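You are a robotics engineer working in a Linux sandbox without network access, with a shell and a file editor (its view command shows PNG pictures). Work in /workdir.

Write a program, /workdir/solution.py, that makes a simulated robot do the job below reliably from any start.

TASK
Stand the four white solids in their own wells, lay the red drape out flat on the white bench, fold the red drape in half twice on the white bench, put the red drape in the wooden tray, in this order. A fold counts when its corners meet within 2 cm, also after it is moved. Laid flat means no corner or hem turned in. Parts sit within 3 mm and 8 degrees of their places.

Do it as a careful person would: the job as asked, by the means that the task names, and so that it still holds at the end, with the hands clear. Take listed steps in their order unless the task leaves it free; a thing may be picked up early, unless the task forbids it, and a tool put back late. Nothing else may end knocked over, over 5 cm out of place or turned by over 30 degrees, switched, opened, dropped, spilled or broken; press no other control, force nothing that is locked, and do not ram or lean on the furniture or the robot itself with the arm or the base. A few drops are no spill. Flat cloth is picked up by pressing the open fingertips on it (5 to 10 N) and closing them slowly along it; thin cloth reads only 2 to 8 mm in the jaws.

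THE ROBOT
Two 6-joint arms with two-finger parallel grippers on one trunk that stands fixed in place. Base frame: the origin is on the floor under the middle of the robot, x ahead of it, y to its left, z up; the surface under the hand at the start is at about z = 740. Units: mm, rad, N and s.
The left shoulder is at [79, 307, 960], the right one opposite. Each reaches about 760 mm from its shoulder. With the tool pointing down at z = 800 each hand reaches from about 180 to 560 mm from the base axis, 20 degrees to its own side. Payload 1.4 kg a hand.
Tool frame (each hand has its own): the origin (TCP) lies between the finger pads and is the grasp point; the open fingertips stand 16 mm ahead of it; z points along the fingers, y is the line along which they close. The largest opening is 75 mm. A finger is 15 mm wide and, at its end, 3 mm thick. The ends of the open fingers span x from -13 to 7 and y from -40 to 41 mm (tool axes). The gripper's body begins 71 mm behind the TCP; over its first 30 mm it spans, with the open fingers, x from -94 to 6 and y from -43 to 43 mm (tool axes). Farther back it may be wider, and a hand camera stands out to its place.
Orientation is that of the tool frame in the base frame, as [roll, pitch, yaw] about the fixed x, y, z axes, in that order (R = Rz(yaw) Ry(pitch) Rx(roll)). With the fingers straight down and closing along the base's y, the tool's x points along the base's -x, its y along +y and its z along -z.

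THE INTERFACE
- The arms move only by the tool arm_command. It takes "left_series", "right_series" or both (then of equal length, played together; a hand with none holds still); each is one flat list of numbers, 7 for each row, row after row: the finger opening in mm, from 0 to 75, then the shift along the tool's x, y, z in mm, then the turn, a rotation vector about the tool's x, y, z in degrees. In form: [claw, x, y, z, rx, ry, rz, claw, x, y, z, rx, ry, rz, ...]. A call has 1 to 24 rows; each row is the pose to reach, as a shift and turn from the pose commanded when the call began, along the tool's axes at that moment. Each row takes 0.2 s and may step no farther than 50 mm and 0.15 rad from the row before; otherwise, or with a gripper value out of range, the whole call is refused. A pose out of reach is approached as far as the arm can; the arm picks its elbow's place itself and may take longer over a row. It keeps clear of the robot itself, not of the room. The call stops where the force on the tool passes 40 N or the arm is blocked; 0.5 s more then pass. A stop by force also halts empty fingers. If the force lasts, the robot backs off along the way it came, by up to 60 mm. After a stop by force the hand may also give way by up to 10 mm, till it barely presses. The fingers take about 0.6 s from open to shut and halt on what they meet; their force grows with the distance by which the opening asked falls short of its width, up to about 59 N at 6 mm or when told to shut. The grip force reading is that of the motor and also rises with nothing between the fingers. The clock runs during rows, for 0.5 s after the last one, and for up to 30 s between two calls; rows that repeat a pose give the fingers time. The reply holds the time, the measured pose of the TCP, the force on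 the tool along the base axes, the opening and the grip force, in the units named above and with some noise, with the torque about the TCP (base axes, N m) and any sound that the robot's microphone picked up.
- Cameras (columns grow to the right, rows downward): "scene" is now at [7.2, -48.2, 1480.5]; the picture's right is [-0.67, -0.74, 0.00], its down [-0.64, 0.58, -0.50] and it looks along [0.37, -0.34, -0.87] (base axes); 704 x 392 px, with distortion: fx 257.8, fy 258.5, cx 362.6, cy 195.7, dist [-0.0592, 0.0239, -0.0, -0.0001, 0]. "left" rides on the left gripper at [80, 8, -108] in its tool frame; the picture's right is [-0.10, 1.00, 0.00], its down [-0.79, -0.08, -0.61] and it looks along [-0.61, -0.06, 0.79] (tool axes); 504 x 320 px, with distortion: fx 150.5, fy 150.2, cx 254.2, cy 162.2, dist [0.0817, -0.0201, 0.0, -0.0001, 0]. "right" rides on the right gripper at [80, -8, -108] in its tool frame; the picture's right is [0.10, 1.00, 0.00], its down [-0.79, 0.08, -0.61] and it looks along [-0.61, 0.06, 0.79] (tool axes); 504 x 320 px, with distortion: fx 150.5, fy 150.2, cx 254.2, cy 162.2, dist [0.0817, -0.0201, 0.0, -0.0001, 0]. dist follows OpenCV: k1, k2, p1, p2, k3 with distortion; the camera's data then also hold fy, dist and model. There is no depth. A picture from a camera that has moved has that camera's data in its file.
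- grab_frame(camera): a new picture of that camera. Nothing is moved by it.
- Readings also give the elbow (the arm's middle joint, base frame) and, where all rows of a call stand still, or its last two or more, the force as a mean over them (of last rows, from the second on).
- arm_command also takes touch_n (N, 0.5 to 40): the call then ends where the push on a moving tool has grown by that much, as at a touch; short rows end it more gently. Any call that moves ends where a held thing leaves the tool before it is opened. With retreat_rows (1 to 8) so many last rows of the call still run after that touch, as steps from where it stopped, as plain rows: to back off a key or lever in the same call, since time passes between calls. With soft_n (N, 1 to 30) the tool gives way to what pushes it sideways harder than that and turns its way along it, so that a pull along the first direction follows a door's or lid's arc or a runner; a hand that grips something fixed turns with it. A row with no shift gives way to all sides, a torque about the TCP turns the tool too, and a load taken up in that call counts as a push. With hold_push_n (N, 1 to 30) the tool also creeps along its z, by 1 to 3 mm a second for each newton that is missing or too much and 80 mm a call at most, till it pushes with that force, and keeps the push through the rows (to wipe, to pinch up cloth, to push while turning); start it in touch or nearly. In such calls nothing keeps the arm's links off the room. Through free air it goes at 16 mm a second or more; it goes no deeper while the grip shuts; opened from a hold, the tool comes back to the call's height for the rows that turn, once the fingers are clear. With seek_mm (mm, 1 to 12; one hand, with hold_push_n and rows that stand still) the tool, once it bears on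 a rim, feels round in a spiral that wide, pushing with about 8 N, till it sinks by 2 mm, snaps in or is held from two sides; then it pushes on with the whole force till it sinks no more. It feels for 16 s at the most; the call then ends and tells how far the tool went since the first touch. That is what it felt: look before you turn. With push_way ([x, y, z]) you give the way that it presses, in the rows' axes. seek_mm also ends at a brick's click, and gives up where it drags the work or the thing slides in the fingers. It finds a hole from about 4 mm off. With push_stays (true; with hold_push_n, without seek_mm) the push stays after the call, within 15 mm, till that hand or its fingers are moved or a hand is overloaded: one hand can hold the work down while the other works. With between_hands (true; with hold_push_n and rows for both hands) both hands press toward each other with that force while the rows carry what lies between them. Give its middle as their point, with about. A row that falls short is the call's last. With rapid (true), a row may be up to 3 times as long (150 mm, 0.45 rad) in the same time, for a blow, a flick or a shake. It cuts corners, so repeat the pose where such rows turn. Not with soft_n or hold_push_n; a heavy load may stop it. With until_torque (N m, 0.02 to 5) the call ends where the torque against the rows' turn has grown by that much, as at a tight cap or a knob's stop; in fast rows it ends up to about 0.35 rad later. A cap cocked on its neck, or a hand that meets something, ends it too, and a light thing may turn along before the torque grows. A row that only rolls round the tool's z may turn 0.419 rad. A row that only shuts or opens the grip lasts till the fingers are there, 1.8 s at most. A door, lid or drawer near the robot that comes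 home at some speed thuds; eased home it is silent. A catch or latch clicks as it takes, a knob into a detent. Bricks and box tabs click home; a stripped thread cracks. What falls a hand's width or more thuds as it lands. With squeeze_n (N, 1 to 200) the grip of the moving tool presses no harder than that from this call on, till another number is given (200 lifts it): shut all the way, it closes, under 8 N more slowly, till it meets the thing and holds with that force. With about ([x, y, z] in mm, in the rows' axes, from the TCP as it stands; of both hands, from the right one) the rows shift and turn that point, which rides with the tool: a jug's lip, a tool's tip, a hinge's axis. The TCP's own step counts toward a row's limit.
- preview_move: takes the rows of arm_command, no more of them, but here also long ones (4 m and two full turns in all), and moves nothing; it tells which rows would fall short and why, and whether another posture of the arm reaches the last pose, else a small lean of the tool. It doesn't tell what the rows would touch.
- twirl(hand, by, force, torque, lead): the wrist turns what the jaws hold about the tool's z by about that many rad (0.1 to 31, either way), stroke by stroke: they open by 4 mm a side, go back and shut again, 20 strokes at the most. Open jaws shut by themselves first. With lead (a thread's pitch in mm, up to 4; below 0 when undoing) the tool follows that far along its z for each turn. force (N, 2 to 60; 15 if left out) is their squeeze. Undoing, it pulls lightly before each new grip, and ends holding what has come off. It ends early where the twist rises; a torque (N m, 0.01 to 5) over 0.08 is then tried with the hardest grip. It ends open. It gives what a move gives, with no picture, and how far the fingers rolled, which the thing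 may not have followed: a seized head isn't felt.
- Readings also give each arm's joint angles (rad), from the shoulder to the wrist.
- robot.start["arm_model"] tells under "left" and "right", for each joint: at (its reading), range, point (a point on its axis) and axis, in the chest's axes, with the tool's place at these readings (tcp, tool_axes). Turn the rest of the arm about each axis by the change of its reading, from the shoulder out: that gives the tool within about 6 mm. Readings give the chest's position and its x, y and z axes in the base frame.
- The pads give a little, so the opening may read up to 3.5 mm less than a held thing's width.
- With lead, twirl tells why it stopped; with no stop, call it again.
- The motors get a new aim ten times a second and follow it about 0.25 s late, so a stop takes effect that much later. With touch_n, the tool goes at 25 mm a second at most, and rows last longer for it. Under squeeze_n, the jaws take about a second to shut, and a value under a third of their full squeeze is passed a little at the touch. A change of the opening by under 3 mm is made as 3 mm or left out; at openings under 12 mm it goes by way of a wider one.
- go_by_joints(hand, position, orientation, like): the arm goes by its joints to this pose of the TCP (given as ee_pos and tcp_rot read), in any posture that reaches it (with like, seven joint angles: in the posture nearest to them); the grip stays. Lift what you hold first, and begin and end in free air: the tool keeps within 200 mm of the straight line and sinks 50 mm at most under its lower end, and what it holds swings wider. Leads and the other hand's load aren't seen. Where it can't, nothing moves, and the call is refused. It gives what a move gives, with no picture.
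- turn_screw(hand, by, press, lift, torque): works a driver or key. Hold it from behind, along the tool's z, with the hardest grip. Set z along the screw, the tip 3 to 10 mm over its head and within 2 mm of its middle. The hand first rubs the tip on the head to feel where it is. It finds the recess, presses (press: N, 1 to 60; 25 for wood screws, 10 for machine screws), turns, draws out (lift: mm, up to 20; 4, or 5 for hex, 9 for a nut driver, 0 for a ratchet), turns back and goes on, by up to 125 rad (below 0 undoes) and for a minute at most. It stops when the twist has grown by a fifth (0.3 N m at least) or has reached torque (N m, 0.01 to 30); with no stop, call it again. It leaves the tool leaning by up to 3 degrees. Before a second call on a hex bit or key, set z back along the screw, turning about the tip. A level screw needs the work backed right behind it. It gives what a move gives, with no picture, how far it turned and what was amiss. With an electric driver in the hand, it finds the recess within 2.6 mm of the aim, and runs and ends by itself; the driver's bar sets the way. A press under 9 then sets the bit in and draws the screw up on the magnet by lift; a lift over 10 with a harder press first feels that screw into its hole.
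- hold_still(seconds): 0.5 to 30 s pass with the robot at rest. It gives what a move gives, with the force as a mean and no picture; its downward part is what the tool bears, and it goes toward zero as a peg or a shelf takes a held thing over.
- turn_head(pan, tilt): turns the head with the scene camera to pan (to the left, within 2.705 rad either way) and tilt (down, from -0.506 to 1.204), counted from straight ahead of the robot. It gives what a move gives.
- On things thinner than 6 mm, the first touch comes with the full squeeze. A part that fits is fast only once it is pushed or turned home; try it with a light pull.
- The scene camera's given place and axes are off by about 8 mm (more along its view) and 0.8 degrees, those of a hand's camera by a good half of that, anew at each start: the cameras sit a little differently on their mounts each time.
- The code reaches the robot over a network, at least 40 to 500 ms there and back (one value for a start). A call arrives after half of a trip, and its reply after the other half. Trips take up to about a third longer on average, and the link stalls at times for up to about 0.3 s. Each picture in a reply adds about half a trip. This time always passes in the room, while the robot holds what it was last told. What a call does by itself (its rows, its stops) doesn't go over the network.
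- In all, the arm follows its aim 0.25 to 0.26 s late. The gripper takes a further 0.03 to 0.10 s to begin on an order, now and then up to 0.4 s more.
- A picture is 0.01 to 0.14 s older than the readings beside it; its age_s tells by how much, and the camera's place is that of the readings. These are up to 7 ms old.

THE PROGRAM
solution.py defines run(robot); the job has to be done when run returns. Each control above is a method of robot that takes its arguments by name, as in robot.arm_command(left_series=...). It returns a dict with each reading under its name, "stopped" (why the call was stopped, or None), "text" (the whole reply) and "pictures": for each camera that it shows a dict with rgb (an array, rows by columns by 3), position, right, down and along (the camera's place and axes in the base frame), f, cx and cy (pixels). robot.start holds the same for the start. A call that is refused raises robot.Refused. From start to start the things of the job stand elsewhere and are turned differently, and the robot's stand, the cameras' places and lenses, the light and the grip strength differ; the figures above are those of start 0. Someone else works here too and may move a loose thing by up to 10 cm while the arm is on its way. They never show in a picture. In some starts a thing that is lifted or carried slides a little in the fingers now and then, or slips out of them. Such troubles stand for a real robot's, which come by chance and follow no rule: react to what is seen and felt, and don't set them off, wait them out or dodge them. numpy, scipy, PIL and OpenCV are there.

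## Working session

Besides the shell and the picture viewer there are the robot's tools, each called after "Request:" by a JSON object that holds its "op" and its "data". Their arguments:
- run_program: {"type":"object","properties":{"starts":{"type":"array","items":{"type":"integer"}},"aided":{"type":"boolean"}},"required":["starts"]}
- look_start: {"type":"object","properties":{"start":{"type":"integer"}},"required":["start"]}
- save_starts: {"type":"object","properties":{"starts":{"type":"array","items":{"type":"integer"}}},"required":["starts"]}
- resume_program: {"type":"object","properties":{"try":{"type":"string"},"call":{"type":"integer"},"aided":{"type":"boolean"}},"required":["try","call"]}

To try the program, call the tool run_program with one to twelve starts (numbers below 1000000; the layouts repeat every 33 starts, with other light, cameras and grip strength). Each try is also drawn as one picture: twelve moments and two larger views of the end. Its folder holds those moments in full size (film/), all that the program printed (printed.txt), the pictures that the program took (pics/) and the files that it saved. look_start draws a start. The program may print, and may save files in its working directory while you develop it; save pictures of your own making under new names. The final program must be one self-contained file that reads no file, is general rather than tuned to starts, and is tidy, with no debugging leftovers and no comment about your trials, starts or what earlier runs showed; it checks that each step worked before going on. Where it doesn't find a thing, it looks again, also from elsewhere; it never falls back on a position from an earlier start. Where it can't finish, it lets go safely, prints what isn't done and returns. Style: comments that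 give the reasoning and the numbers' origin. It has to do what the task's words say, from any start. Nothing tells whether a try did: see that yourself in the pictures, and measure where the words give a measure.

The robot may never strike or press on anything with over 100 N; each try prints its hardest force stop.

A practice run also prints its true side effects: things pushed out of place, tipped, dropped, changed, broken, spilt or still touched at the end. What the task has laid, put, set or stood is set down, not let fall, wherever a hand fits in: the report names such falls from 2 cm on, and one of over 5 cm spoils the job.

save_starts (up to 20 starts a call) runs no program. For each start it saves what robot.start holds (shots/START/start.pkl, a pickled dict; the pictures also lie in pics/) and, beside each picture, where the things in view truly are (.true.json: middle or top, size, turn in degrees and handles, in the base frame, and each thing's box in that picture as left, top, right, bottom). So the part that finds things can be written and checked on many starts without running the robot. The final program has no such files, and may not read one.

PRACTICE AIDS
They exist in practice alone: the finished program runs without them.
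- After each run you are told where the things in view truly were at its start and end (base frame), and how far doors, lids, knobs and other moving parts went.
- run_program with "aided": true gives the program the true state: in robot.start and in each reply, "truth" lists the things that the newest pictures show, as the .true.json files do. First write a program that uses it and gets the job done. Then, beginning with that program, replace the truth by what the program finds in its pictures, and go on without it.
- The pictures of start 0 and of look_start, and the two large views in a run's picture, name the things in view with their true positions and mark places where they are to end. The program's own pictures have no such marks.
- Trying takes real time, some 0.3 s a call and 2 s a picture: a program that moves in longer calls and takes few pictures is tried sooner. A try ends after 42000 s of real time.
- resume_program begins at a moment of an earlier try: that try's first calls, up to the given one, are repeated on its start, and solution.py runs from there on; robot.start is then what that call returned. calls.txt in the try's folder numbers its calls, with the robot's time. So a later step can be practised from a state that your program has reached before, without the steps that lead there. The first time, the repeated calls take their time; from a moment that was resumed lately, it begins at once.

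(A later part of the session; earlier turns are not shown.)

View /workdir/v/a.png

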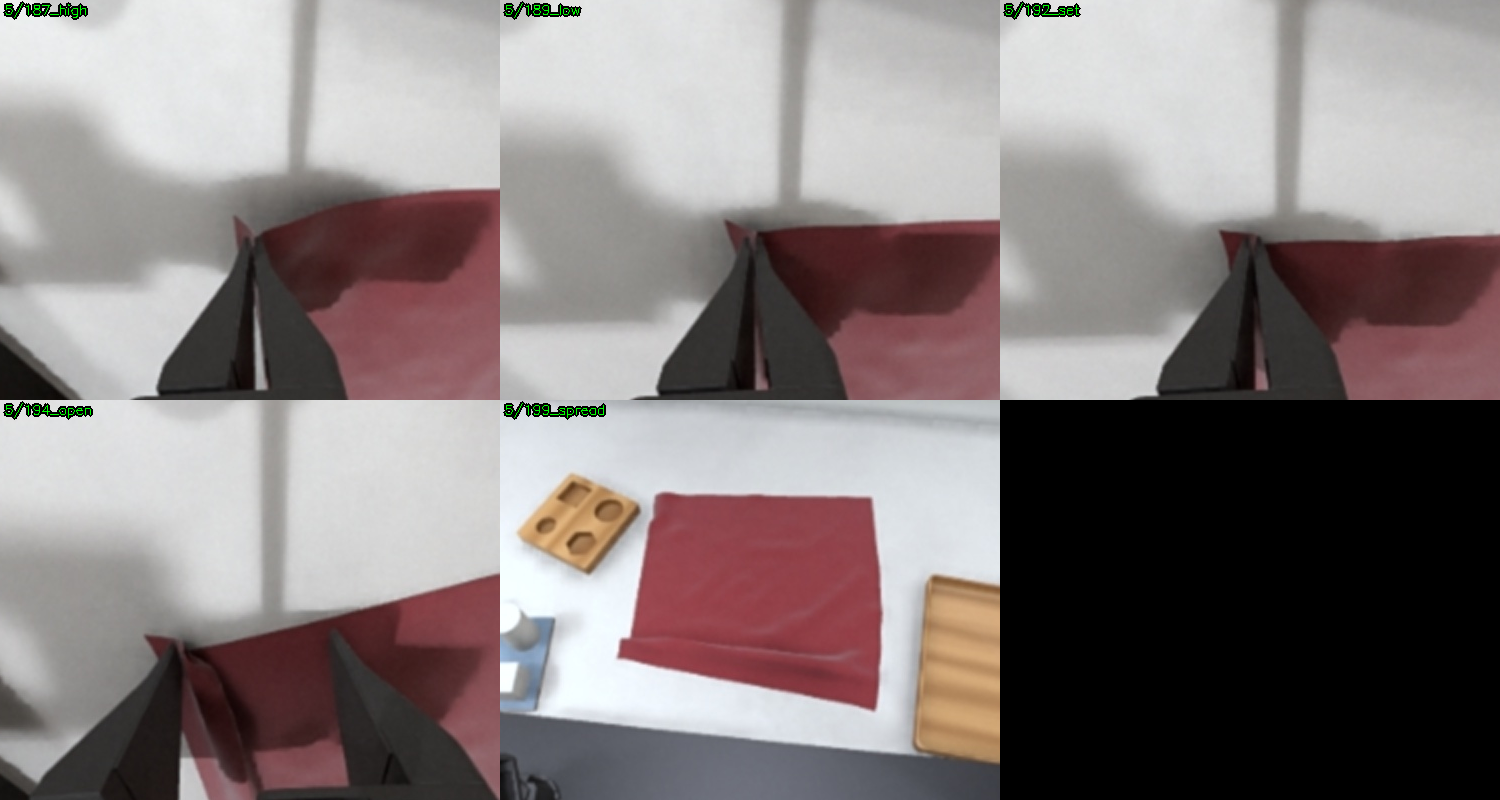

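```bash
cd /workdir && grep -n "40 N" runs/134_start5/texts.txt runs/082_start5/texts.txt | cut -c1-200; uptime; nproc; ps aux --sort=-%cpu | head -4 | cut -c1-150
```

```text
runs/134_start5/texts.txt:2:169 arm_command {'stopped': None, 'text': "t: 334.2\nleft_ee_pos: [312.2, 376.8, 879.5]\nleft_tcp_rot: [-3.128, -0.009, 2.171]\nleft_contact_force: [1.3, -1.2, 3.0]\nleft_w
runs/134_start5/texts.txt:3:170 arm_command {'stopped': None, 'text': "t: 336.5\nleft_ee_pos: [328.5, 252.1, 853.6]\nleft_tcp_rot: [-3.119, 0.019, 1.423]\nleft_contact_force: [-1.0, 0.7, 1.9]\nleft_wr
runs/134_start5/texts.txt:4:171 arm_command {'stopped': None, 'text': "t: 338.1\nleft_ee_pos: [325.2, 250.5, 801.5]\nleft_tcp_rot: [-3.124, 0.021, 1.415]\nleft_contact_force: [0.1, 1.2, 2.2]\nleft_mea
runs/134_start5/texts.txt:7:174 arm_command {'stopped': None, 'text': "t: 339.9\nleft_ee_pos: [325.1, 250.2, 790.7]\nleft_tcp_rot: [-3.129, 0.021, 1.414]\nleft_contact_force: [0.4, 1.2, 2.7]\nleft_mea
runs/134_start5/texts.txt:8:175 arm_command {'stopped': None, 'text': "t: 341.0\nleft_ee_pos: [337.6, 253.9, 788.0]\nleft_tcp_rot: [3.107, 0.005, 1.426]\nleft_contact_force: [-0.2, -1.3, 2.7]\nleft_wr
runs/134_start5/texts.txt:9:176 arm_command {'stopped': None, 'text': "t: 341.9\nleft_ee_pos: [345.5, 252.1, 790.4]\nleft_tcp_rot: [3.086, 0.003, 1.426]\nleft_contact_force: [-4.4, 1.1, 1.7]\nleft_wri
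runs/134_start5/texts.txt:10:177 arm_command {'stopped': None, 'text': "t: 343.3\nleft_ee_pos: [335.7, 254.7, 765.9]\nleft_tcp_rot: [3.103, 0.0, 1.424]\nleft_contact_force: [0.7, 0.1, 2.3]\nleft_wrist
runs/134_start5/texts.txt:11:178 arm_command {'stopped': None, 'text': "t: 345.6\nleft_ee_pos: [335.1, 254.7, 757.2]\nleft_tcp_rot: [3.102, 0.003, 1.426]\nleft_contact_force: [-0.7, -0.9, 11.7]\nleft_
runs/134_start5/texts.txt:12:179 arm_command {'stopped': None, 'text': "t: 348.5\nleft_ee_pos: [357.1, 252.5, 756.7]\nleft_tcp_rot: [-3.135, -0.008, 1.433]\nleft_contact_force: [-6.1, -0.5, 9.8]\nleft
runs/134_start5/texts.txt:13:180 arm_command {'stopped': None, 'text': "t: 350.1\nleft_ee_pos: [376.4, 248.0, 775.7]\nleft_tcp_rot: [3.086, -0.003, 1.433]\nleft_contact_force: [-0.3, -0.3, -3.5]\nleft
runs/134_start5/texts.txt:14:181 arm_command {'stopped': None, 'text': "t: 352.3\nleft_ee_pos: [385.9, 247.8, 896.2]\nleft_tcp_rot: [3.07, -0.002, 1.433]\nleft_contact_force: [-0.1, -1.2, -2.7]\nleft_
runs/134_start5/texts.txt:15:182 arm_command {'stopped': None, 'text': "t: 356.0\nleft_ee_pos: [539.8, 246.8, 1146.1]\nleft_tcp_rot: [2.55, 0.077, 1.461]\nleft_contact_force: [5.8, -2.2, 5.1]\nleft_me
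runs/134_start5/texts.txt:16:183 arm_command {'stopped': None, 'text': "t: 357.3\nleft_ee_pos: [541.1, 251.8, 1144.4]\nleft_tcp_rot: [2.555, 0.091, 1.442]\nleft_contact_force: [6.2, -3.9, 4.4]\nleft_m
runs/134_start5/texts.txt:17:184 arm_command {'stopped': None, 'text': "t: 358.5\nleft_ee_pos: [537.9, 256.1, 1134.2]\nleft_tcp_rot: [2.591, 0.096, 1.424]\nleft_contact_force: [0.2, -4.3, -0.6]\nleft_
runs/134_start5/texts.txt:18:185 arm_command {'stopped': None, 'text': "t: 361.9\nleft_ee_pos: [684.9, 239.5, 1101.2]\nleft_tcp_rot: [2.215, -0.016, 1.426]\nleft_contact_force: [2.3, -1.3, 3.2]\nleft_
runs/134_start5/texts.txt:19:186 arm_command {'stopped': None, 'text': "t: 367.5\nleft_ee_pos: [390.0, 263.5, 804.3]\nleft_tcp_rot: [3.103, 0.026, 1.48]\nleft_contact_force: [4.1, -1.2, -2.7]\nleft_wr
runs/134_start5/texts.txt:21:188 arm_command {'stopped': None, 'text': "t: 369.2\nleft_ee_pos: [405.7, 262.9, 769.3]\nleft_tcp_rot: [3.077, 0.028, 1.487]\nleft_contact_force: [-4.7, -1.1, 2.3]\nleft_w
runs/134_start5/texts.txt:23:190 arm_command {'stopped': None, 'text': "t: 370.3\nleft_ee_pos: [406.2, 263.8, 764.0]\nleft_tcp_rot: [3.079, 0.028, 1.486]\nleft_contact_force: [-4.7, -0.4, 2.3]\nleft_w
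runs/134_start5/texts.txt:24:191 arm_command {'stopped': None, 'text': "t: 371.9\nleft_ee_pos: [405.9, 263.2, 757.9]\nleft_tcp_rot: [3.072, 0.031, 1.484]\nleft_contact_force: [1.1, -2.9, 11.1]\nleft_m
runs/134_start5/texts.txt:26:193 arm_command {'stopped': None, 'text': "t: 375.4\nleft_ee_pos: [337.8, 267.2, 760.9]\nleft_tcp_rot: [3.068, 0.037, 1.482]\nleft_contact_force: [4.8, -0.7, 1.6]\nleft_me
runs/134_start5/texts.txt:28:195 arm_command {'stopped': None, 'text': "t: 377.2\nleft_ee_pos: [338.1, 276.1, 760.5]\nleft_tcp_rot: [3.072, 0.058, 1.487]\nleft_contact_force: [3.2, -3.5, 3.0]\nleft_me
runs/134_start5/texts.txt:29:196 arm_command {'stopped': None, 'text': "t: 379.2\nleft_ee_pos: [347.8, 284.6, 856.4]\nleft_tcp_rot: [3.067, 0.023, 1.489]\nleft_contact_force: [-0.3, -0.5, -2.8]\nleft_
runs/134_start5/texts.txt:30:197 arm_command {'stopped': None, 'text': "t: 384.6\nleft_ee_pos: [12.9, 528.1, 977.9]\nleft_tcp_rot: [3.067, 0.04, -1.749]\nleft_contact_force: [0.2, -1.3, -3.8]\nleft_wr
runs/134_start5/texts.txt:31:198 arm_command {'stopped': None, 'text': "t: 386.6\nleft_ee_pos: [-57.2, 489.8, 1006.6]\nleft_tcp_rot: [3.081, 0.073, -1.079]\nleft_contact_force: [0.9, 0.0, -3.5]\nleft_
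runs/082_start5/texts.txt:88:88 go_by_joints {'stopped': 'stopped (left hand): the force on the tool passed its limit at 40 N (the readings are from after the stop); the commanded pose is now the meas
runs/082_start5/texts.txt:89:89 arm_command {'stopped': None, 'text': "t: 176.6\nleft_ee_pos: [604.1, 221.8, 748.6]\nleft_tcp_rot: [-2.937, -0.098, -2.051]\nleft_contact_force: [9.3, 0.7, 3.1]\nleft_w
runs/082_start5/texts.txt:90:90 arm_command {'stopped': None, 'text': "t: 180.0\nleft_ee_pos: [641.5, 226.3, 879.4]\nleft_tcp_rot: [-2.672, 0.036, -2.049]\nleft_contact_force: [5.8, -0.5, -2.2]\nleft_
runs/082_start5/texts.txt:91:91 arm_command {'stopped': None, 'text': "t: 185.3\nleft_ee_pos: [87.4, 627.7, 994.5]\nleft_tcp_rot: [-3.107, 0.162, -1.323]\nleft_contact_force: [1.0, 5.1, 2.8]\nleft_wri
runs/082_start5/texts.txt:92:92 arm_command {'stopped': None, 'text': "t: 187.5\nleft_ee_pos: [-57.2, 488.3, 1006.7]\nleft_tcp_rot: [3.082, 0.061, -1.078]\nleft_contact_force: [-1.3, 4.5, 2.6]\nleft_m
runs/082_start5/texts.txt:94:94 arm_command {'stopped': None, 'text': "t: 194.2\nleft_ee_pos: [336.3, 139.8, 853.8]\nleft_tcp_rot: [-3.126, -0.022, -2.84]\nleft_contact_force: [0.9, -0.3, 2.7]\nleft_w
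runs/082_start5/texts.txt:95:95 arm_command {'stopped': None, 'text': "t: 195.7\nleft_ee_pos: [334.1, 139.4, 798.6]\nleft_tcp_rot: [-3.124, -0.021, -2.836]\nleft_contact_force: [0.8, 1.2, 2.0]\nleft_m
runs/082_start5/texts.txt:98:98 arm_command {'stopped': None, 'text': "t: 197.5\nleft_ee_pos: [334.6, 139.1, 790.2]\nleft_tcp_rot: [-3.124, -0.019, -2.836]\nleft_contact_force: [0.8, 0.6, 3.5]\nleft_m
runs/082_start5/texts.txt:99:99 arm_command {'stopped': None, 'text': "t: 198.5\nleft_ee_pos: [353.0, 139.7, 786.9]\nleft_tcp_rot: [-3.117, 0.037, -2.833]\nleft_contact_force: [-5.0, 1.7, 1.1]\nleft_w
runs/082_start5/texts.txt:100:100 arm_command {'stopped': None, 'text': "t: 199.4\nleft_ee_pos: [350.1, 143.7, 788.4]\nleft_tcp_rot: [-3.116, 0.039, -2.836]\nleft_contact_force: [5.4, -2.5, -2.3]\nlef
runs/082_start5/texts.txt:101:101 arm_command {'stopped': None, 'text': "t: 200.8\nleft_ee_pos: [345.1, 145.8, 764.1]\nleft_tcp_rot: [-3.123, 0.032, -2.841]\nleft_contact_force: [-0.1, -0.8, 2.5]\nlef
runs/082_start5/texts.txt:102:102 arm_command {'stopped': None, 'text': "t: 202.6\nleft_ee_pos: [344.8, 145.6, 756.3]\nleft_tcp_rot: [-3.126, 0.03, -2.842]\nleft_contact_force: [1.0, -0.4, 5.9]\nleft_
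runs/082_start5/texts.txt:103:103 arm_command {'stopped': None, 'text': "t: 203.7\nleft_ee_pos: [344.8, 145.6, 756.3]\nleft_tcp_rot: [-3.126, 0.03, -2.842]\nleft_contact_force: [0.2, -0.3, 6.1]\nleft_
runs/082_start5/texts.txt:104:104 arm_command {'stopped': None, 'text': "t: 206.1\nleft_ee_pos: [325.3, 213.5, 758.8]\nleft_tcp_rot: [-3.131, 0.042, -2.842]\nleft_contact_force: [3.9, -1.8, -2.0]\nlef
runs/082_start5/texts.txt:105:105 arm_command {'stopped': None, 'text': "t: 207.1\nleft_ee_pos: [337.3, 211.0, 787.7]\nleft_tcp_rot: [-3.117, 0.07, -2.841]\nleft_contact_force: [0.0, 0.5, -1.9]\nleft_
runs/082_start5/texts.txt:106:106 arm_command {'stopped': None, 'text': "t: 209.0\nleft_ee_pos: [338.7, 212.0, 880.9]\nleft_tcp_rot: [-3.119, 0.068, -2.839]\nleft_contact_force: [0.0, -0.5, -2.0]\nlef
runs/082_start5/texts.txt:107:107 arm_command {'stopped': None, 'text': "t: 214.4\nleft_ee_pos: [-56.5, 488.4, 1006.0]\nleft_tcp_rot: [3.079, 0.073, -1.082]\nleft_contact_force: [1.8, -0.5, -4.7]\nlef
runs/082_start5/texts.txt:108:108 arm_command {'stopped': None, 'text': "t: 215.2\nleft_ee_pos: [-56.6, 488.2, 1006.1]\nleft_tcp_rot: [3.079, 0.072, -1.086]\nleft_contact_force: [1.3, 0.0, -3.7]\nleft
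runs/082_start5/texts.txt:110:110 arm_command {'stopped': None, 'text': "t: 221.5\nleft_ee_pos: [335.8, 166.0, 855.6]\nleft_tcp_rot: [-3.134, -0.028, -2.87]\nleft_contact_force: [0.5, 0.4, 1.6]\nleft_
runs/082_start5/texts.txt:111:111 arm_command {'stopped': None, 'text': "t: 223.1\nleft_ee_pos: [331.9, 167.0, 799.2]\nleft_tcp_rot: [-3.131, -0.023, -2.866]\nleft_contact_force: [-0.2, 1.4, 2.0]\nlef
runs/082_start5/texts.txt:114:114 arm_command {'stopped': None, 'text': "t: 224.8\nleft_ee_pos: [332.4, 166.7, 789.6]\nleft_tcp_rot: [-3.129, -0.019, -2.866]\nleft_contact_force: [1.0, 1.0, 3.1]\nleft
runs/082_start5/texts.txt:115:115 arm_command {'stopped': None, 'text': "t: 225.8\nleft_ee_pos: [347.7, 170.1, 788.2]\nleft_tcp_rot: [-3.117, 0.038, -2.859]\nleft_contact_force: [-4.8, 0.7, 2.0]\nleft
runs/082_start5/texts.txt:116:116 arm_command {'stopped': None, 'text': "t: 226.7\nleft_ee_pos: [348.5, 170.5, 788.2]\nleft_tcp_rot: [-3.117, 0.04, -2.861]\nleft_contact_force: [-4.7, 0.7, 0.5]\nleft_
runs/082_start5/texts.txt:117:117 arm_command {'stopped': None, 'text': "t: 228.1\nleft_ee_pos: [342.9, 172.0, 765.4]\nleft_tcp_rot: [-3.124, 0.032, -2.862]\nleft_contact_force: [0.4, -0.6, 2.4]\nleft
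runs/082_start5/texts.txt:118:118 arm_command {'stopped': None, 'text': "t: 229.9\nleft_ee_pos: [343.0, 172.4, 756.4]\nleft_tcp_rot: [-3.123, 0.035, -2.862]\nleft_contact_force: [-0.4, 0.1, 3.4]\nleft
runs/082_start5/texts.txt:119:119 arm_command {'stopped': None, 'text': "t: 231.0\nleft_ee_pos: [342.9, 172.2, 755.5]\nleft_tcp_rot: [-3.124, 0.037, -2.862]\nleft_contact_force: [1.6, -0.3, 10.5]\nlef
runs/082_start5/texts.txt:120:120 arm_command {'stopped': None, 'text': "t: 233.6\nleft_ee_pos: [342.8, 172.2, 755.5]\nleft_tcp_rot: [-3.124, 0.037, -2.864]\nleft_contact_force: [2.5, -0.2, 12.3]\nlef
runs/082_start5/texts.txt:121:121 arm_command {'stopped': None, 'text': "t: 234.6\nleft_ee_pos: [342.8, 172.2, 755.5]\nleft_tcp_rot: [-3.124, 0.037, -2.864]\nleft_contact_force: [2.3, 0.3, 11.8]\nleft
runs/082_start5/texts.txt:122:122 arm_command {'stopped': None, 'text': "t: 236.4\nleft_ee_pos: [359.0, 170.2, 856.7]\nleft_tcp_rot: [-3.11, 0.073, -2.859]\nleft_contact_force: [-0.2, -1.1, -2.2]\nlef
runs/082_start5/texts.txt:123:123 arm_command {'stopped': None, 'text': "t: 241.6\nleft_ee_pos: [-59.0, 491.5, 1009.4]\nleft_tcp_rot: [3.079, 0.091, -1.078]\nleft_contact_force: [-1.5, 1.9, -0.9]\nlef
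runs/082_start5/texts.txt:125:125 arm_command {'stopped': None, 'text': "t: 247.7\nleft_ee_pos: [346.4, 377.8, 884.4]\nleft_tcp_rot: [-3.129, -0.013, 2.534]\nleft_contact_force: [-0.4, 0.1, 2.2]\nleft
runs/082_start5/texts.txt:126:126 arm_command {'stopped': None, 'text': "t: 250.2\nleft_ee_pos: [362.8, 213.7, 851.1]\nleft_tcp_rot: [-3.121, 0.014, 1.796]\nleft_contact_force: [1.1, 0.7, 2.5]\nleft_w
runs/082_start5/texts.txt:127:127 arm_command {'stopped': None, 'text': "t: 251.8\nleft_ee_pos: [359.6, 213.8, 796.8]\nleft_tcp_rot: [-3.119, 0.014, 1.794]\nleft_contact_force: [-0.3, 1.0, 2.5]\nleft_
runs/082_start5/texts.txt:130:130 arm_command {'stopped': None, 'text': "t: 253.5\nleft_ee_pos: [360.1, 213.5, 788.9]\nleft_tcp_rot: [-3.122, 0.016, 1.794]\nleft_contact_force: [0.4, -0.5, 2.7]\nleft_
runs/082_start5/texts.txt:131:131 arm_command {'stopped': None, 'text': "t: 254.5\nleft_ee_pos: [375.9, 210.8, 786.5]\nleft_tcp_rot: [3.105, 0.028, 1.793]\nleft_contact_force: [-5.0, 1.9, 1.0]\nleft_w
runs/082_start5/texts.txt:132:132 arm_command {'stopped': None, 'text': "t: 255.5\nleft_ee_pos: [377.3, 212.0, 791.4]\nleft_tcp_rot: [3.096, 0.025, 1.792]\nleft_contact_force: [-1.5, 0.9, -2.8]\nleft_
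runs/082_start5/texts.txt:133:133 arm_command {'stopped': None, 'text': "t: 256.8\nleft_ee_pos: [371.7, 214.6, 765.2]\nleft_tcp_rot: [3.107, 0.012, 1.792]\nleft_contact_force: [1.2, -0.7, 2.5]\nleft_w
runs/082_start5/texts.txt:134:134 arm_command {'stopped': None, 'text': "t: 258.6\nleft_ee_pos: [368.6, 214.9, 756.0]\nleft_tcp_rot: [3.109, 0.009, 1.791]\nleft_contact_force: [-1.6, 0.8, 9.8]\nleft_m
runs/082_start5/texts.txt:135:135 arm_command {'stopped': None, 'text': "t: 261.6\nleft_ee_pos: [396.5, 224.2, 756.2]\nleft_tcp_rot: [3.131, -0.012, 1.801]\nleft_contact_force: [-6.2, -0.8, 10.2]\nlef
runs/082_start5/texts.txt:136:136 arm_command {'stopped': None, 'text': "t: 263.1\nleft_ee_pos: [410.1, 223.3, 776.0]\nleft_tcp_rot: [3.088, 0.015, 1.801]\nleft_contact_force: [-1.1, 0.0, -2.7]\nleft_
runs/082_start5/texts.txt:137:137 arm_command {'stopped': None, 'text': "t: 265.3\nleft_ee_pos: [419.2, 222.0, 895.7]\nleft_tcp_rot: [3.074, 0.025, 1.803]\nleft_contact_force: [-1.1, 0.9, -3.0]\nleft_
runs/082_start5/texts.txt:138:138 arm_command {'stopped': None, 'text': "t: 268.9\nleft_ee_pos: [532.3, 248.3, 1142.8]\nleft_tcp_rot: [2.578, 0.035, 1.468]\nleft_contact_force: [-1.3, 0.6, -4.0]\nleft
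runs/082_start5/texts.txt:139:139 arm_command {'stopped': None, 'text': "t: 270.1\nleft_ee_pos: [531.0, 256.0, 1134.9]\nleft_tcp_rot: [2.606, 0.05, 1.45]\nleft_contact_force: [7.2, -4.1, 6.5]\nleft_me
runs/082_start5/texts.txt:140:140 arm_command {'stopped': None, 'text': "t: 271.2\nleft_ee_pos: [532.9, 258.5, 1139.1]\nleft_tcp_rot: [2.59, 0.066, 1.428]\nleft_contact_force: [-3.7, -2.1, -4.9]\nleft
runs/082_start5/texts.txt:141:141 arm_command {'stopped': None, 'text': "t: 274.6\nleft_ee_pos: [683.6, 242.2, 1113.9]\nleft_tcp_rot: [2.199, -0.023, 1.428]\nleft_contact_force: [-1.8, -0.1, 0.1]\nlef
runs/082_start5/texts.txt:142:142 arm_command {'stopped': None, 'text': "t: 280.0\nleft_ee_pos: [380.4, 258.0, 808.7]\nleft_tcp_rot: [3.114, 0.0, 1.485]\nleft_contact_force: [4.3, -0.2, -1.6]\nleft_wr
runs/082_start5/texts.txt:143:143 arm_command {'stopped': None, 'text': "t: 281.0\nleft_ee_pos: [380.0, 256.4, 796.3]\nleft_tcp_rot: [3.108, 0.002, 1.483]\nleft_contact_force: [0.1, 1.3, 1.9]\nleft_wr
runs/082_start5/texts.txt:144:144 arm_command {'stopped': None, 'text': "t: 282.9\nleft_ee_pos: [398.7, 256.0, 767.2]\nleft_tcp_rot: [3.088, 0.004, 1.489]\nleft_contact_force: [-4.3, 0.1, 1.9]\nleft_m
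runs/082_start5/texts.txt:145:145 arm_command {'stopped': None, 'text': "t: 284.5\nleft_ee_pos: [391.7, 256.8, 757.2]\nleft_tcp_rot: [3.104, 0.009, 1.484]\nleft_contact_force: [1.4, -1.9, 9.4]\nleft_m
runs/082_start5/texts.txt:146:146 arm_command {'stopped': None, 'text': "t: 287.9\nleft_ee_pos: [322.5, 262.5, 760.1]\nleft_tcp_rot: [3.107, 0.019, 1.491]\nleft_contact_force: [4.6, -1.0, -2.5]\nleft_
runs/082_start5/texts.txt:147:147 arm_command {'stopped': None, 'text': "t: 289.8\nleft_ee_pos: [337.4, 260.6, 861.4]\nleft_tcp_rot: [3.072, 0.024, 1.494]\nleft_contact_force: [-0.3, -0.3, -3.2]\nleft
< truncated lines 76-80 >
... 'text': "t: 307.8\nleft_ee_pos: [625.6, 162.8, 789.6]\nleft_tcp_rot: [3.14, 0.597, 3.032]\nleft_contact_force: [0.6, 0.0, 2.1]\nleft_mea
runs/082_start5/texts.txt:156:156 arm_command {'stopped': None, 'text': "t: 309.6\nleft_ee_pos: [626.6, 162.4, 783.6]\nleft_tcp_rot: [-3.141, 0.606, 3.032]\nleft_contact_force: [0.4, 0.2, 2.9]\nleft_m
runs/082_start5/texts.txt:157:157 arm_command {'stopped': None, 'text': "t: 310.6\nleft_ee_pos: [640.6, 166.9, 792.6]\nleft_tcp_rot: [-3.128, 0.65, 3.033]\nleft_contact_force: [-9.6, 2.6, 0.5]\nleft_w
runs/082_start5/texts.txt:158:158 arm_command {'stopped': None, 'text': "t: 311.6\nleft_ee_pos: [640.7, 166.7, 792.7]\nleft_tcp_rot: [-3.128, 0.65, 3.031]\nleft_contact_force: [-9.1, 2.3, 1.5]\nleft_m
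runs/082_start5/texts.txt:159:159 arm_command {'stopped': None, 'text': "t: 312.9\nleft_ee_pos: [637.5, 166.7, 770.5]\nleft_tcp_rot: [-3.129, 0.639, 3.03]\nleft_contact_force: [1.8, 0.2, 3.1]\nleft_wr
runs/082_start5/texts.txt:160:160 arm_command {'stopped': None, 'text': "t: 314.7\nleft_ee_pos: [638.1, 166.8, 763.7]\nleft_tcp_rot: [-3.126, 0.649, 3.032]\nleft_contact_force: [-2.2, 0.1, 6.0]\nleft_
runs/082_start5/texts.txt:161:161 arm_command {'stopped': None, 'text': "t: 315.9\nleft_ee_pos: [637.7, 165.5, 760.7]\nleft_tcp_rot: [-3.124, 0.649, 3.03]\nleft_contact_force: [3.0, -0.3, 13.9]\nleft_
runs/082_start5/texts.txt:162:162 arm_command {'stopped': None, 'text': "t: 318.4\nleft_ee_pos: [637.5, 164.5, 760.6]\nleft_tcp_rot: [-3.124, 0.649, 3.03]\nleft_contact_force: [-1.5, -0.9, 12.2]\nleft
runs/082_start5/texts.txt:163:163 arm_command {'stopped': None, 'text': "t: 319.4\nleft_ee_pos: [637.5, 164.6, 760.6]\nleft_tcp_rot: [-3.124, 0.649, 3.03]\nleft_contact_force: [-1.7, 0.6, 13.3]\nleft_
runs/082_start5/texts.txt:164:164 arm_command {'stopped': None, 'text': "t: 321.4\nleft_ee_pos: [648.1, 165.2, 864.7]\nleft_tcp_rot: [-3.122, 0.677, 3.032]\nleft_contact_force: [-0.2, -0.4, -2.5]\nlef
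runs/082_start5/texts.txt:165:165 arm_command {'stopped': None, 'text': "t: 326.8\nleft_ee_pos: [16.0, 588.3, 993.4]\nleft_tcp_rot: [3.082, 0.161, -1.45]\nleft_contact_force: [-0.5, 4.1, 2.7]\nleft_wr
runs/082_start5/texts.txt:166:166 arm_command {'stopped': None, 'text': "t: 328.3\nleft_ee_pos: [-54.6, 489.4, 1005.3]\nleft_tcp_rot: [3.091, 0.068, -1.077]\nleft_contact_force: [-1.4, 4.1, 2.5]\nleft
runs/082_start5/texts.txt:169:169 arm_command {'stopped': None, 'text': "t: 334.7\nleft_ee_pos: [426.9, 407.1, 885.4]\nleft_tcp_rot: [3.141, -0.002, 2.159]\nleft_contact_force: [-7.1, -2.3, -1.1]\nlef
runs/082_start5/texts.txt:170:170 arm_command {'stopped': None, 'text': "t: 336.6\nleft_ee_pos: [464.2, 224.8, 849.0]\nleft_tcp_rot: [-3.124, 0.021, 1.44]\nleft_contact_force: [-0.8, 0.1, 2.4]\nleft_w
runs/082_start5/texts.txt:171:171 arm_command {'stopped': None, 'text': "t: 338.2\nleft_ee_pos: [463.0, 224.2, 793.4]\nleft_tcp_rot: [-3.126, 0.021, 1.433]\nleft_contact_force: [0.2, 0.5, 3.3]\nleft_m
runs/082_start5/texts.txt:174:174 arm_command {'stopped': None, 'text': "t: 340.0\nleft_ee_pos: [462.6, 224.2, 783.6]\nleft_tcp_rot: [-3.128, 0.021, 1.433]\nleft_contact_force: [1.1, 0.5, 2.7]\nleft_m
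runs/082_start5/texts.txt:175:175 arm_command {'stopped': None, 'text': "t: 341.2\nleft_ee_pos: [482.0, 229.1, 792.2]\nleft_tcp_rot: [3.087, 0.003, 1.445]\nleft_contact_force: [-0.8, 0.1, -2.8]\nleft_
runs/082_start5/texts.txt:176:176 arm_command {'stopped': None, 'text': "t: 342.1\nleft_ee_pos: [476.5, 230.9, 787.8]\nleft_tcp_rot: [3.102, -0.002, 1.445]\nleft_contact_force: [5.5, -2.2, -1.2]\nleft
runs/082_start5/texts.txt:177:177 arm_command {'stopped': None, 'text': "t: 343.5\nleft_ee_pos: [471.4, 232.5, 762.7]\nleft_tcp_rot: [3.115, -0.004, 1.445]\nleft_contact_force: [0.6, -0.7, 2.3]\nleft_
runs/082_start5/texts.txt:178:178 arm_command {'stopped': None, 'text': "t: 345.3\nleft_ee_pos: [470.1, 232.3, 756.3]\nleft_tcp_rot: [3.112, -0.009, 1.443]\nleft_contact_force: [0.2, -0.2, 11.8]\nleft
runs/082_start5/texts.txt:179:179 arm_command {'stopped': 'stopped in row 9 (right hand): the held thing left the tool; the commanded pose is now the measured one', 'text': "t: 349.9\nleft_ee_pos: [47
runs/082_start5/texts.txt:180:180 go_by_joints {'stopped': None, 'text': 't: 350.7\nleft_ee_pos: [475.0, 232.7, 759.1]\nleft_tcp_rot: [3.089, -0.023, 1.442]\nleft_contact_force: [0.0, -0.5, 1.5]\nleft
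runs/082_start5/texts.txt:181:181 go_by_joints {'stopped': None, 'text': 't: 351.4\nleft_ee_pos: [475.0, 232.7, 759.2]\nleft_tcp_rot: [3.089, -0.023, 1.442]\nleft_contact_force: [-0.6, 0.4, 1.5]\nleft
runs/082_start5/texts.txt:182:182 arm_command {'stopped': None, 'text': "t: 353.0\nleft_ee_pos: [475.2, 233.2, 756.6]\nleft_tcp_rot: [3.091, -0.019, 1.443]\nleft_contact_force: [-2.2, -0.7, 12.3]\nlef
runs/082_start5/texts.txt:183:183 arm_command {'stopped': None, 'text': "t: 354.8\nleft_ee_pos: [487.5, 232.5, 777.9]\nleft_tcp_rot: [3.058, -0.017, 1.447]\nleft_contact_force: [0.4, -0.9, -3.5]\nleft
runs/082_start5/texts.txt:185:185 arm_command {'stopped': None, 'text': "t: 357.1\nleft_ee_pos: [489.8, 232.4, 895.0]\nleft_tcp_rot: [3.039, -0.016, 1.448]\nleft_contact_force: [-0.5, -0.1, -2.0]\nlef
runs/082_start5/texts.txt:186:186 arm_command {'stopped': None, 'text': "t: 359.8\nleft_ee_pos: [558.4, 215.6, 972.6]\nleft_tcp_rot: [2.892, 0.011, 1.48]\nleft_contact_force: [-0.1, -0.3, -3.0]\nleft_
runs/082_start5/texts.txt:187:187 arm_command {'stopped': None, 'text': "t: 360.9\nleft_ee_pos: [560.5, 223.5, 975.9]\nleft_tcp_rot: [2.888, 0.016, 1.47]\nleft_contact_force: [9.6, -4.7, 4.4]\nleft_me
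runs/082_start5/texts.txt:188:188 arm_command {'stopped': None, 'text': "t: 362.1\nleft_ee_pos: [560.6, 224.4, 974.8]\nleft_tcp_rot: [2.894, 0.037, 1.454]\nleft_contact_force: [10.7, -6.3, 3.3]\nleft_
runs/082_start5/texts.txt:189:189 arm_command {'stopped': None, 'text': "t: 363.7\nleft_ee_pos: [560.6, 224.5, 974.8]\nleft_tcp_rot: [2.894, 0.037, 1.454]\nleft_contact_force: [9.3, -5.7, 2.5]\nleft_m
runs/082_start5/texts.txt:191:191 arm_command {'stopped': None, 'text': "t: 368.6\nleft_ee_pos: [341.0, 238.3, 781.5]\nleft_tcp_rot: [2.337, 0.029, 1.487]\nleft_contact_force: [1.4, -0.3, 3.6]\nleft_m
runs/082_start5/texts.txt:192:192 arm_command {'stopped': None, 'text': "t: 370.5\nleft_ee_pos: [335.3, 241.0, 795.1]\nleft_tcp_rot: [2.316, 0.026, 1.509]\nleft_contact_force: [2.7, 0.5, -4.1]\nleft_m
runs/082_start5/texts.txt:193:193 arm_command {'stopped': None, 'text': "t: 375.0\nleft_ee_pos: [292.4, 242.0, 879.3]\nleft_tcp_rot: [2.313, 0.044, 1.497]\nleft_contact_force: [2.4, 0.0, 1.8]\nleft_me
runs/082_start5/texts.txt:194:194 arm_command {'stopped': None, 'text': "t: 380.4\nleft_ee_pos: [24.8, 526.6, 953.7]\nleft_tcp_rot: [3.028, 0.135, -1.744]\nleft_contact_force: [-0.3, -3.9, -2.9]\nleft
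runs/082_start5/texts.txt:195:195 arm_command {'stopped': None, 'text': "t: 382.3\nleft_ee_pos: [-53.8, 489.8, 980.0]\nleft_tcp_rot: [3.131, 0.03, -1.079]\nleft_contact_force: [1.8, -4.0, -3.9]\nleft_
runs/082_start5/texts.txt:198:198 arm_command {'stopped': None, 'text': "t: 389.8\nleft_ee_pos: [427.8, 184.3, 866.8]\nleft_tcp_rot: [-3.124, 0.035, -3.114]\nleft_contact_force: [-7.3, 2.4, -0.6]\nlef
runs/082_start5/texts.txt:199:199 arm_command {'stopped': None, 'text': "t: 390.5\nleft_ee_pos: [423.9, 171.5, 849.8]\nleft_tcp_rot: [-3.128, 0.023, 3.14]\nleft_contact_force: [1.1, 0.1, 2.6]\nleft_wr
runs/082_start5/texts.txt:200:200 arm_command {'stopped': None, 'text': "t: 392.1\nleft_ee_pos: [422.1, 169.2, 792.9]\nleft_tcp_rot: [-3.126, 0.028, 3.14]\nleft_contact_force: [0.5, 0.5, 2.8]\nleft_me
runs/082_start5/texts.txt:203:203 arm_command {'stopped': None, 'text': "t: 393.9\nleft_ee_pos: [424.2, 169.0, 783.8]\nleft_tcp_rot: [-3.124, 0.031, -3.141]\nleft_contact_force: [1.1, -1.0, 2.0]\nleft
runs/082_start5/texts.txt:204:204 arm_command {'stopped': None, 'text': "t: 394.9\nleft_ee_pos: [425.4, 171.2, 788.1]\nleft_tcp_rot: [-3.138, 0.047, 3.142]\nleft_contact_force: [6.2, -1.7, -1.1]\nleft
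runs/082_start5/texts.txt:205:205 arm_command {'stopped': None, 'text': "t: 395.9\nleft_ee_pos: [425.4, 171.3, 788.1]\nleft_tcp_rot: [-3.138, 0.047, 3.142]\nleft_contact_force: [6.7, -1.9, -1.6]\nleft
runs/082_start5/texts.txt:206:206 arm_command {'stopped': None, 'text': "t: 397.3\nleft_ee_pos: [424.9, 171.3, 762.4]\nleft_tcp_rot: [3.142, 0.035, -3.141]\nleft_contact_force: [-0.4, 0.4, 3.2]\nleft_
runs/082_start5/texts.txt:207:207 arm_command {'stopped': None, 'text': "t: 399.0\nleft_ee_pos: [424.5, 171.6, 755.8]\nleft_tcp_rot: [-3.141, 0.037, 3.141]\nleft_contact_force: [0.8, 0.6, 6.5]\nleft_m
runs/082_start5/texts.txt:208:208 arm_command {'stopped': None, 'text': "t: 403.1\nleft_ee_pos: [544.3, 109.7, 763.0]\nleft_tcp_rot: [3.033, 0.105, 1.981]\nleft_contact_force: [-4.7, 2.3, 1.5]\nleft_m
runs/082_start5/texts.txt:209:209 arm_command {'stopped': None, 'text': "t: 405.4\nleft_ee_pos: [542.4, 111.0, 860.7]\nleft_tcp_rot: [2.985, 0.154, 1.969]\nleft_contact_force: [8.1, -3.2, -0.2]\nleft_
runs/082_start5/texts.txt:210:210 arm_command {'stopped': None, 'text': "t: 410.8\nleft_ee_pos: [17.6, 570.8, 982.5]\nleft_tcp_rot: [3.111, 0.068, -1.608]\nleft_contact_force: [-1.3, 4.7, 1.9]\nleft_w
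runs/082_start5/texts.txt:211:211 arm_command {'stopped': None, 'text': "t: 412.6\nleft_ee_pos: [-55.8, 487.4, 982.5]\nleft_tcp_rot: [3.119, 0.044, -1.077]\nleft_contact_force: [-2.3, 3.7, 2.4]\nleft_
runs/082_start5/texts.txt:213:213 arm_command {'stopped': None, 'text': "t: 418.7\nleft_ee_pos: [384.1, 263.0, 873.1]\nleft_tcp_rot: [-3.135, 0.332, 2.466]\nleft_contact_force: [-0.8, -0.1, 2.4]\nleft
runs/082_start5/texts.txt:214:214 arm_command {'stopped': None, 'text': "t: 420.0\nleft_ee_pos: [365.2, 156.1, 853.3]\nleft_tcp_rot: [3.133, 0.361, 2.063]\nleft_contact_force: [0.1, -0.1, 1.2]\nleft_w
runs/082_start5/texts.txt:215:215 arm_command {'stopped': None, 'text': "t: 421.6\nleft_ee_pos: [367.0, 154.2, 797.7]\nleft_tcp_rot: [3.124, 0.37, 2.053]\nleft_contact_force: [1.1, 1.2, 2.6]\nleft_mea
runs/082_start5/texts.txt:218:218 arm_command {'stopped': None, 'text': "t: 423.4\nleft_ee_pos: [366.7, 154.5, 789.0]\nleft_tcp_rot: [3.122, 0.372, 2.051]\nleft_contact_force: [0.2, -0.6, 2.9]\nleft_m
runs/082_start5/texts.txt:219:219 arm_command {'stopped': None, 'text': "t: 424.4\nleft_ee_pos: [372.9, 152.2, 795.8]\nleft_tcp_rot: [3.101, 0.393, 2.044]\nleft_contact_force: [-0.4, 0.4, -2.8]\nleft_
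runs/082_start5/texts.txt:220:220 arm_command {'stopped': None, 'text': "t: 425.3\nleft_ee_pos: [373.6, 151.8, 792.2]\nleft_tcp_rot: [3.103, 0.393, 2.044]\nleft_contact_force: [-2.7, 1.3, 2.1]\nleft_w
runs/082_start5/texts.txt:221:221 arm_command {'stopped': None, 'text': "t: 426.7\nleft_ee_pos: [364.4, 155.1, 766.0]\nleft_tcp_rot: [3.122, 0.372, 2.051]\nleft_contact_force: [0.9, 0.1, 2.1]\nleft_wr
runs/082_start5/texts.txt:222:222 arm_command {'stopped': None, 'text': "t: 428.4\nleft_ee_pos: [362.6, 155.8, 759.6]\nleft_tcp_rot: [3.126, 0.367, 2.052]\nleft_contact_force: [-3.4, 1.8, 13.9]\nleft_
runs/082_start5/texts.txt:223:223 arm_command {'stopped': 'stopped in row 9 (left hand): the held thing left the tool; the commanded pose is now the measured one', 'text': "t: 432.7\nleft_ee_pos: [367
runs/082_start5/texts.txt:224:224 go_by_joints {'stopped': None, 'text': 't: 433.5\nleft_ee_pos: [368.3, 154.8, 761.5]\nleft_tcp_rot: [3.109, 0.382, 2.045]\nleft_contact_force: [-2.0, -0.1, 1.2]\nleft
runs/082_start5/texts.txt:225:225 go_by_joints {'stopped': None, 'text': 't: 434.3\nleft_ee_pos: [368.3, 154.8, 761.6]\nleft_tcp_rot: [3.109, 0.382, 2.045]\nleft_contact_force: [-1.8, 1.1, 1.7]\nleft_
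runs/082_start5/texts.txt:226:226 arm_command {'stopped': None, 'text': "t: 436.0\nleft_ee_pos: [367.0, 153.8, 759.7]\nleft_tcp_rot: [3.112, 0.38, 2.044]\nleft_contact_force: [-2.7, 2.5, 13.7]\nleft_m
runs/082_start5/texts.txt:227:227 arm_command {'stopped': None, 'text': "t: 437.8\nleft_ee_pos: [374.0, 151.3, 778.9]\nleft_tcp_rot: [3.102, 0.391, 2.04]\nleft_contact_force: [0.7, 0.0, -4.4]\nleft_me
runs/082_start5/texts.txt:229:229 arm_command {'stopped': None, 'text': "t: 440.1\nleft_ee_pos: [375.2, 152.2, 897.7]\nleft_tcp_rot: [3.095, 0.403, 2.039]\nleft_contact_force: [-1.0, -0.2, -3.4]\nleft
runs/082_start5/texts.txt:230:230 arm_command {'stopped': None, 'text': "t: 443.6\nleft_ee_pos: [500.5, 248.4, 965.1]\nleft_tcp_rot: [3.112, 0.374, 2.161]\nleft_contact_force: [-9.8, 0.9, -2.9]\nleft_
runs/082_start5/texts.txt:231:231 arm_command {'stopped': None, 'text': "t: 444.8\nleft_ee_pos: [496.3, 252.9, 970.2]\nleft_tcp_rot: [3.096, 0.396, 2.148]\nleft_contact_force: [8.7, -1.7, 2.5]\nleft_m
runs/082_start5/texts.txt:232:232 arm_command {'stopped': None, 'text': "t: 446.4\nleft_ee_pos: [496.3, 253.0, 970.2]\nleft_tcp_rot: [3.096, 0.396, 2.148]\nleft_contact_force: [7.7, -1.1, 3.2]\nleft_m
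runs/082_start5/texts.txt:234:234 arm_command {'stopped': None, 'text': "t: 451.5\nleft_ee_pos: [323.2, 122.7, 777.3]\nleft_tcp_rot: [2.443, 0.248, 1.878]\nleft_contact_force: [-1.1, 4.0, 2.4]\nleft_m
runs/082_start5/texts.txt:235:235 arm_command {'stopped': None, 'text': "t: 453.5\nleft_ee_pos: [316.0, 116.4, 787.0]\nleft_tcp_rot: [2.44, 0.262, 1.882]\nleft_contact_force: [1.5, 0.7, -4.0]\nleft_me
runs/082_start5/texts.txt:236:236 arm_command {'stopped': None, 'text': "t: 458.1\nleft_ee_pos: [274.4, 94.7, 872.2]\nleft_tcp_rot: [2.498, 0.267, 1.921]\nleft_contact_force: [2.2, -4.1, -1.2]\nleft_m
runs/082_start5/texts.txt:237:237 arm_command {'stopped': None, 'text': "t: 463.5\nleft_ee_pos: [-14.5, 519.3, 971.4]\nleft_tcp_rot: [3.075, 0.082, -1.333]\nleft_contact_force: [-1.0, -0.9, -3.0]\nlef
runs/082_start5/texts.txt:238:238 arm_command {'stopped': None, 'text': "t: 464.9\nleft_ee_pos: [-52.8, 491.1, 982.6]\nleft_tcp_rot: [3.133, 0.054, -1.075]\nleft_contact_force: [0.9, -0.2, -3.7]\nleft
runs/082_start5/texts.txt:241:241 arm_command {'stopped': None, 'text': "t: 467.3\nleft_ee_pos: [-49.5, 492.9, 982.0]\nleft_tcp_rot: [3.133, 0.058, -1.077]\nleft_contact_force: [-3.1, 4.1, 2.0]\nleft_
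runs/082_start5/texts.txt:242:242 arm_command {'stopped': None, 'text': "t: 468.9\nleft_ee_pos: [-48.8, 493.1, 981.8]\nleft_tcp_rot: [3.138, 0.059, -1.077]\nleft_contact_force: [-2.4, 2.9, 2.3]\nleft_
runs/082_start5/texts.txt:243:243 arm_command {'stopped': None, 'text': "t: 470.1\nleft_ee_pos: [-48.7, 493.0, 981.8]\nleft_tcp_rot: [3.138, 0.059, -1.077]\nleft_contact_force: [-2.1, 2.8, 2.1]\nleft_
 21:52:09 up  7:23,  0 users,  load average: 0.00, 0.00, 0.00
2
USER       PID %CPU %MEM    VSZ   RSS TTY      STAT START   TIME COMMAND
root         1  0.2  0.3  67600 15388 ?        S<Ll 14:28   1:02 /process_api --firecracker-init --addr 0.0.0.0:2024 --max-ws-buffer-size 32768 --bloc
root      7561  0.1  0.0      0     0 ?        I    21:48   0:00 [kdamond.0]
```

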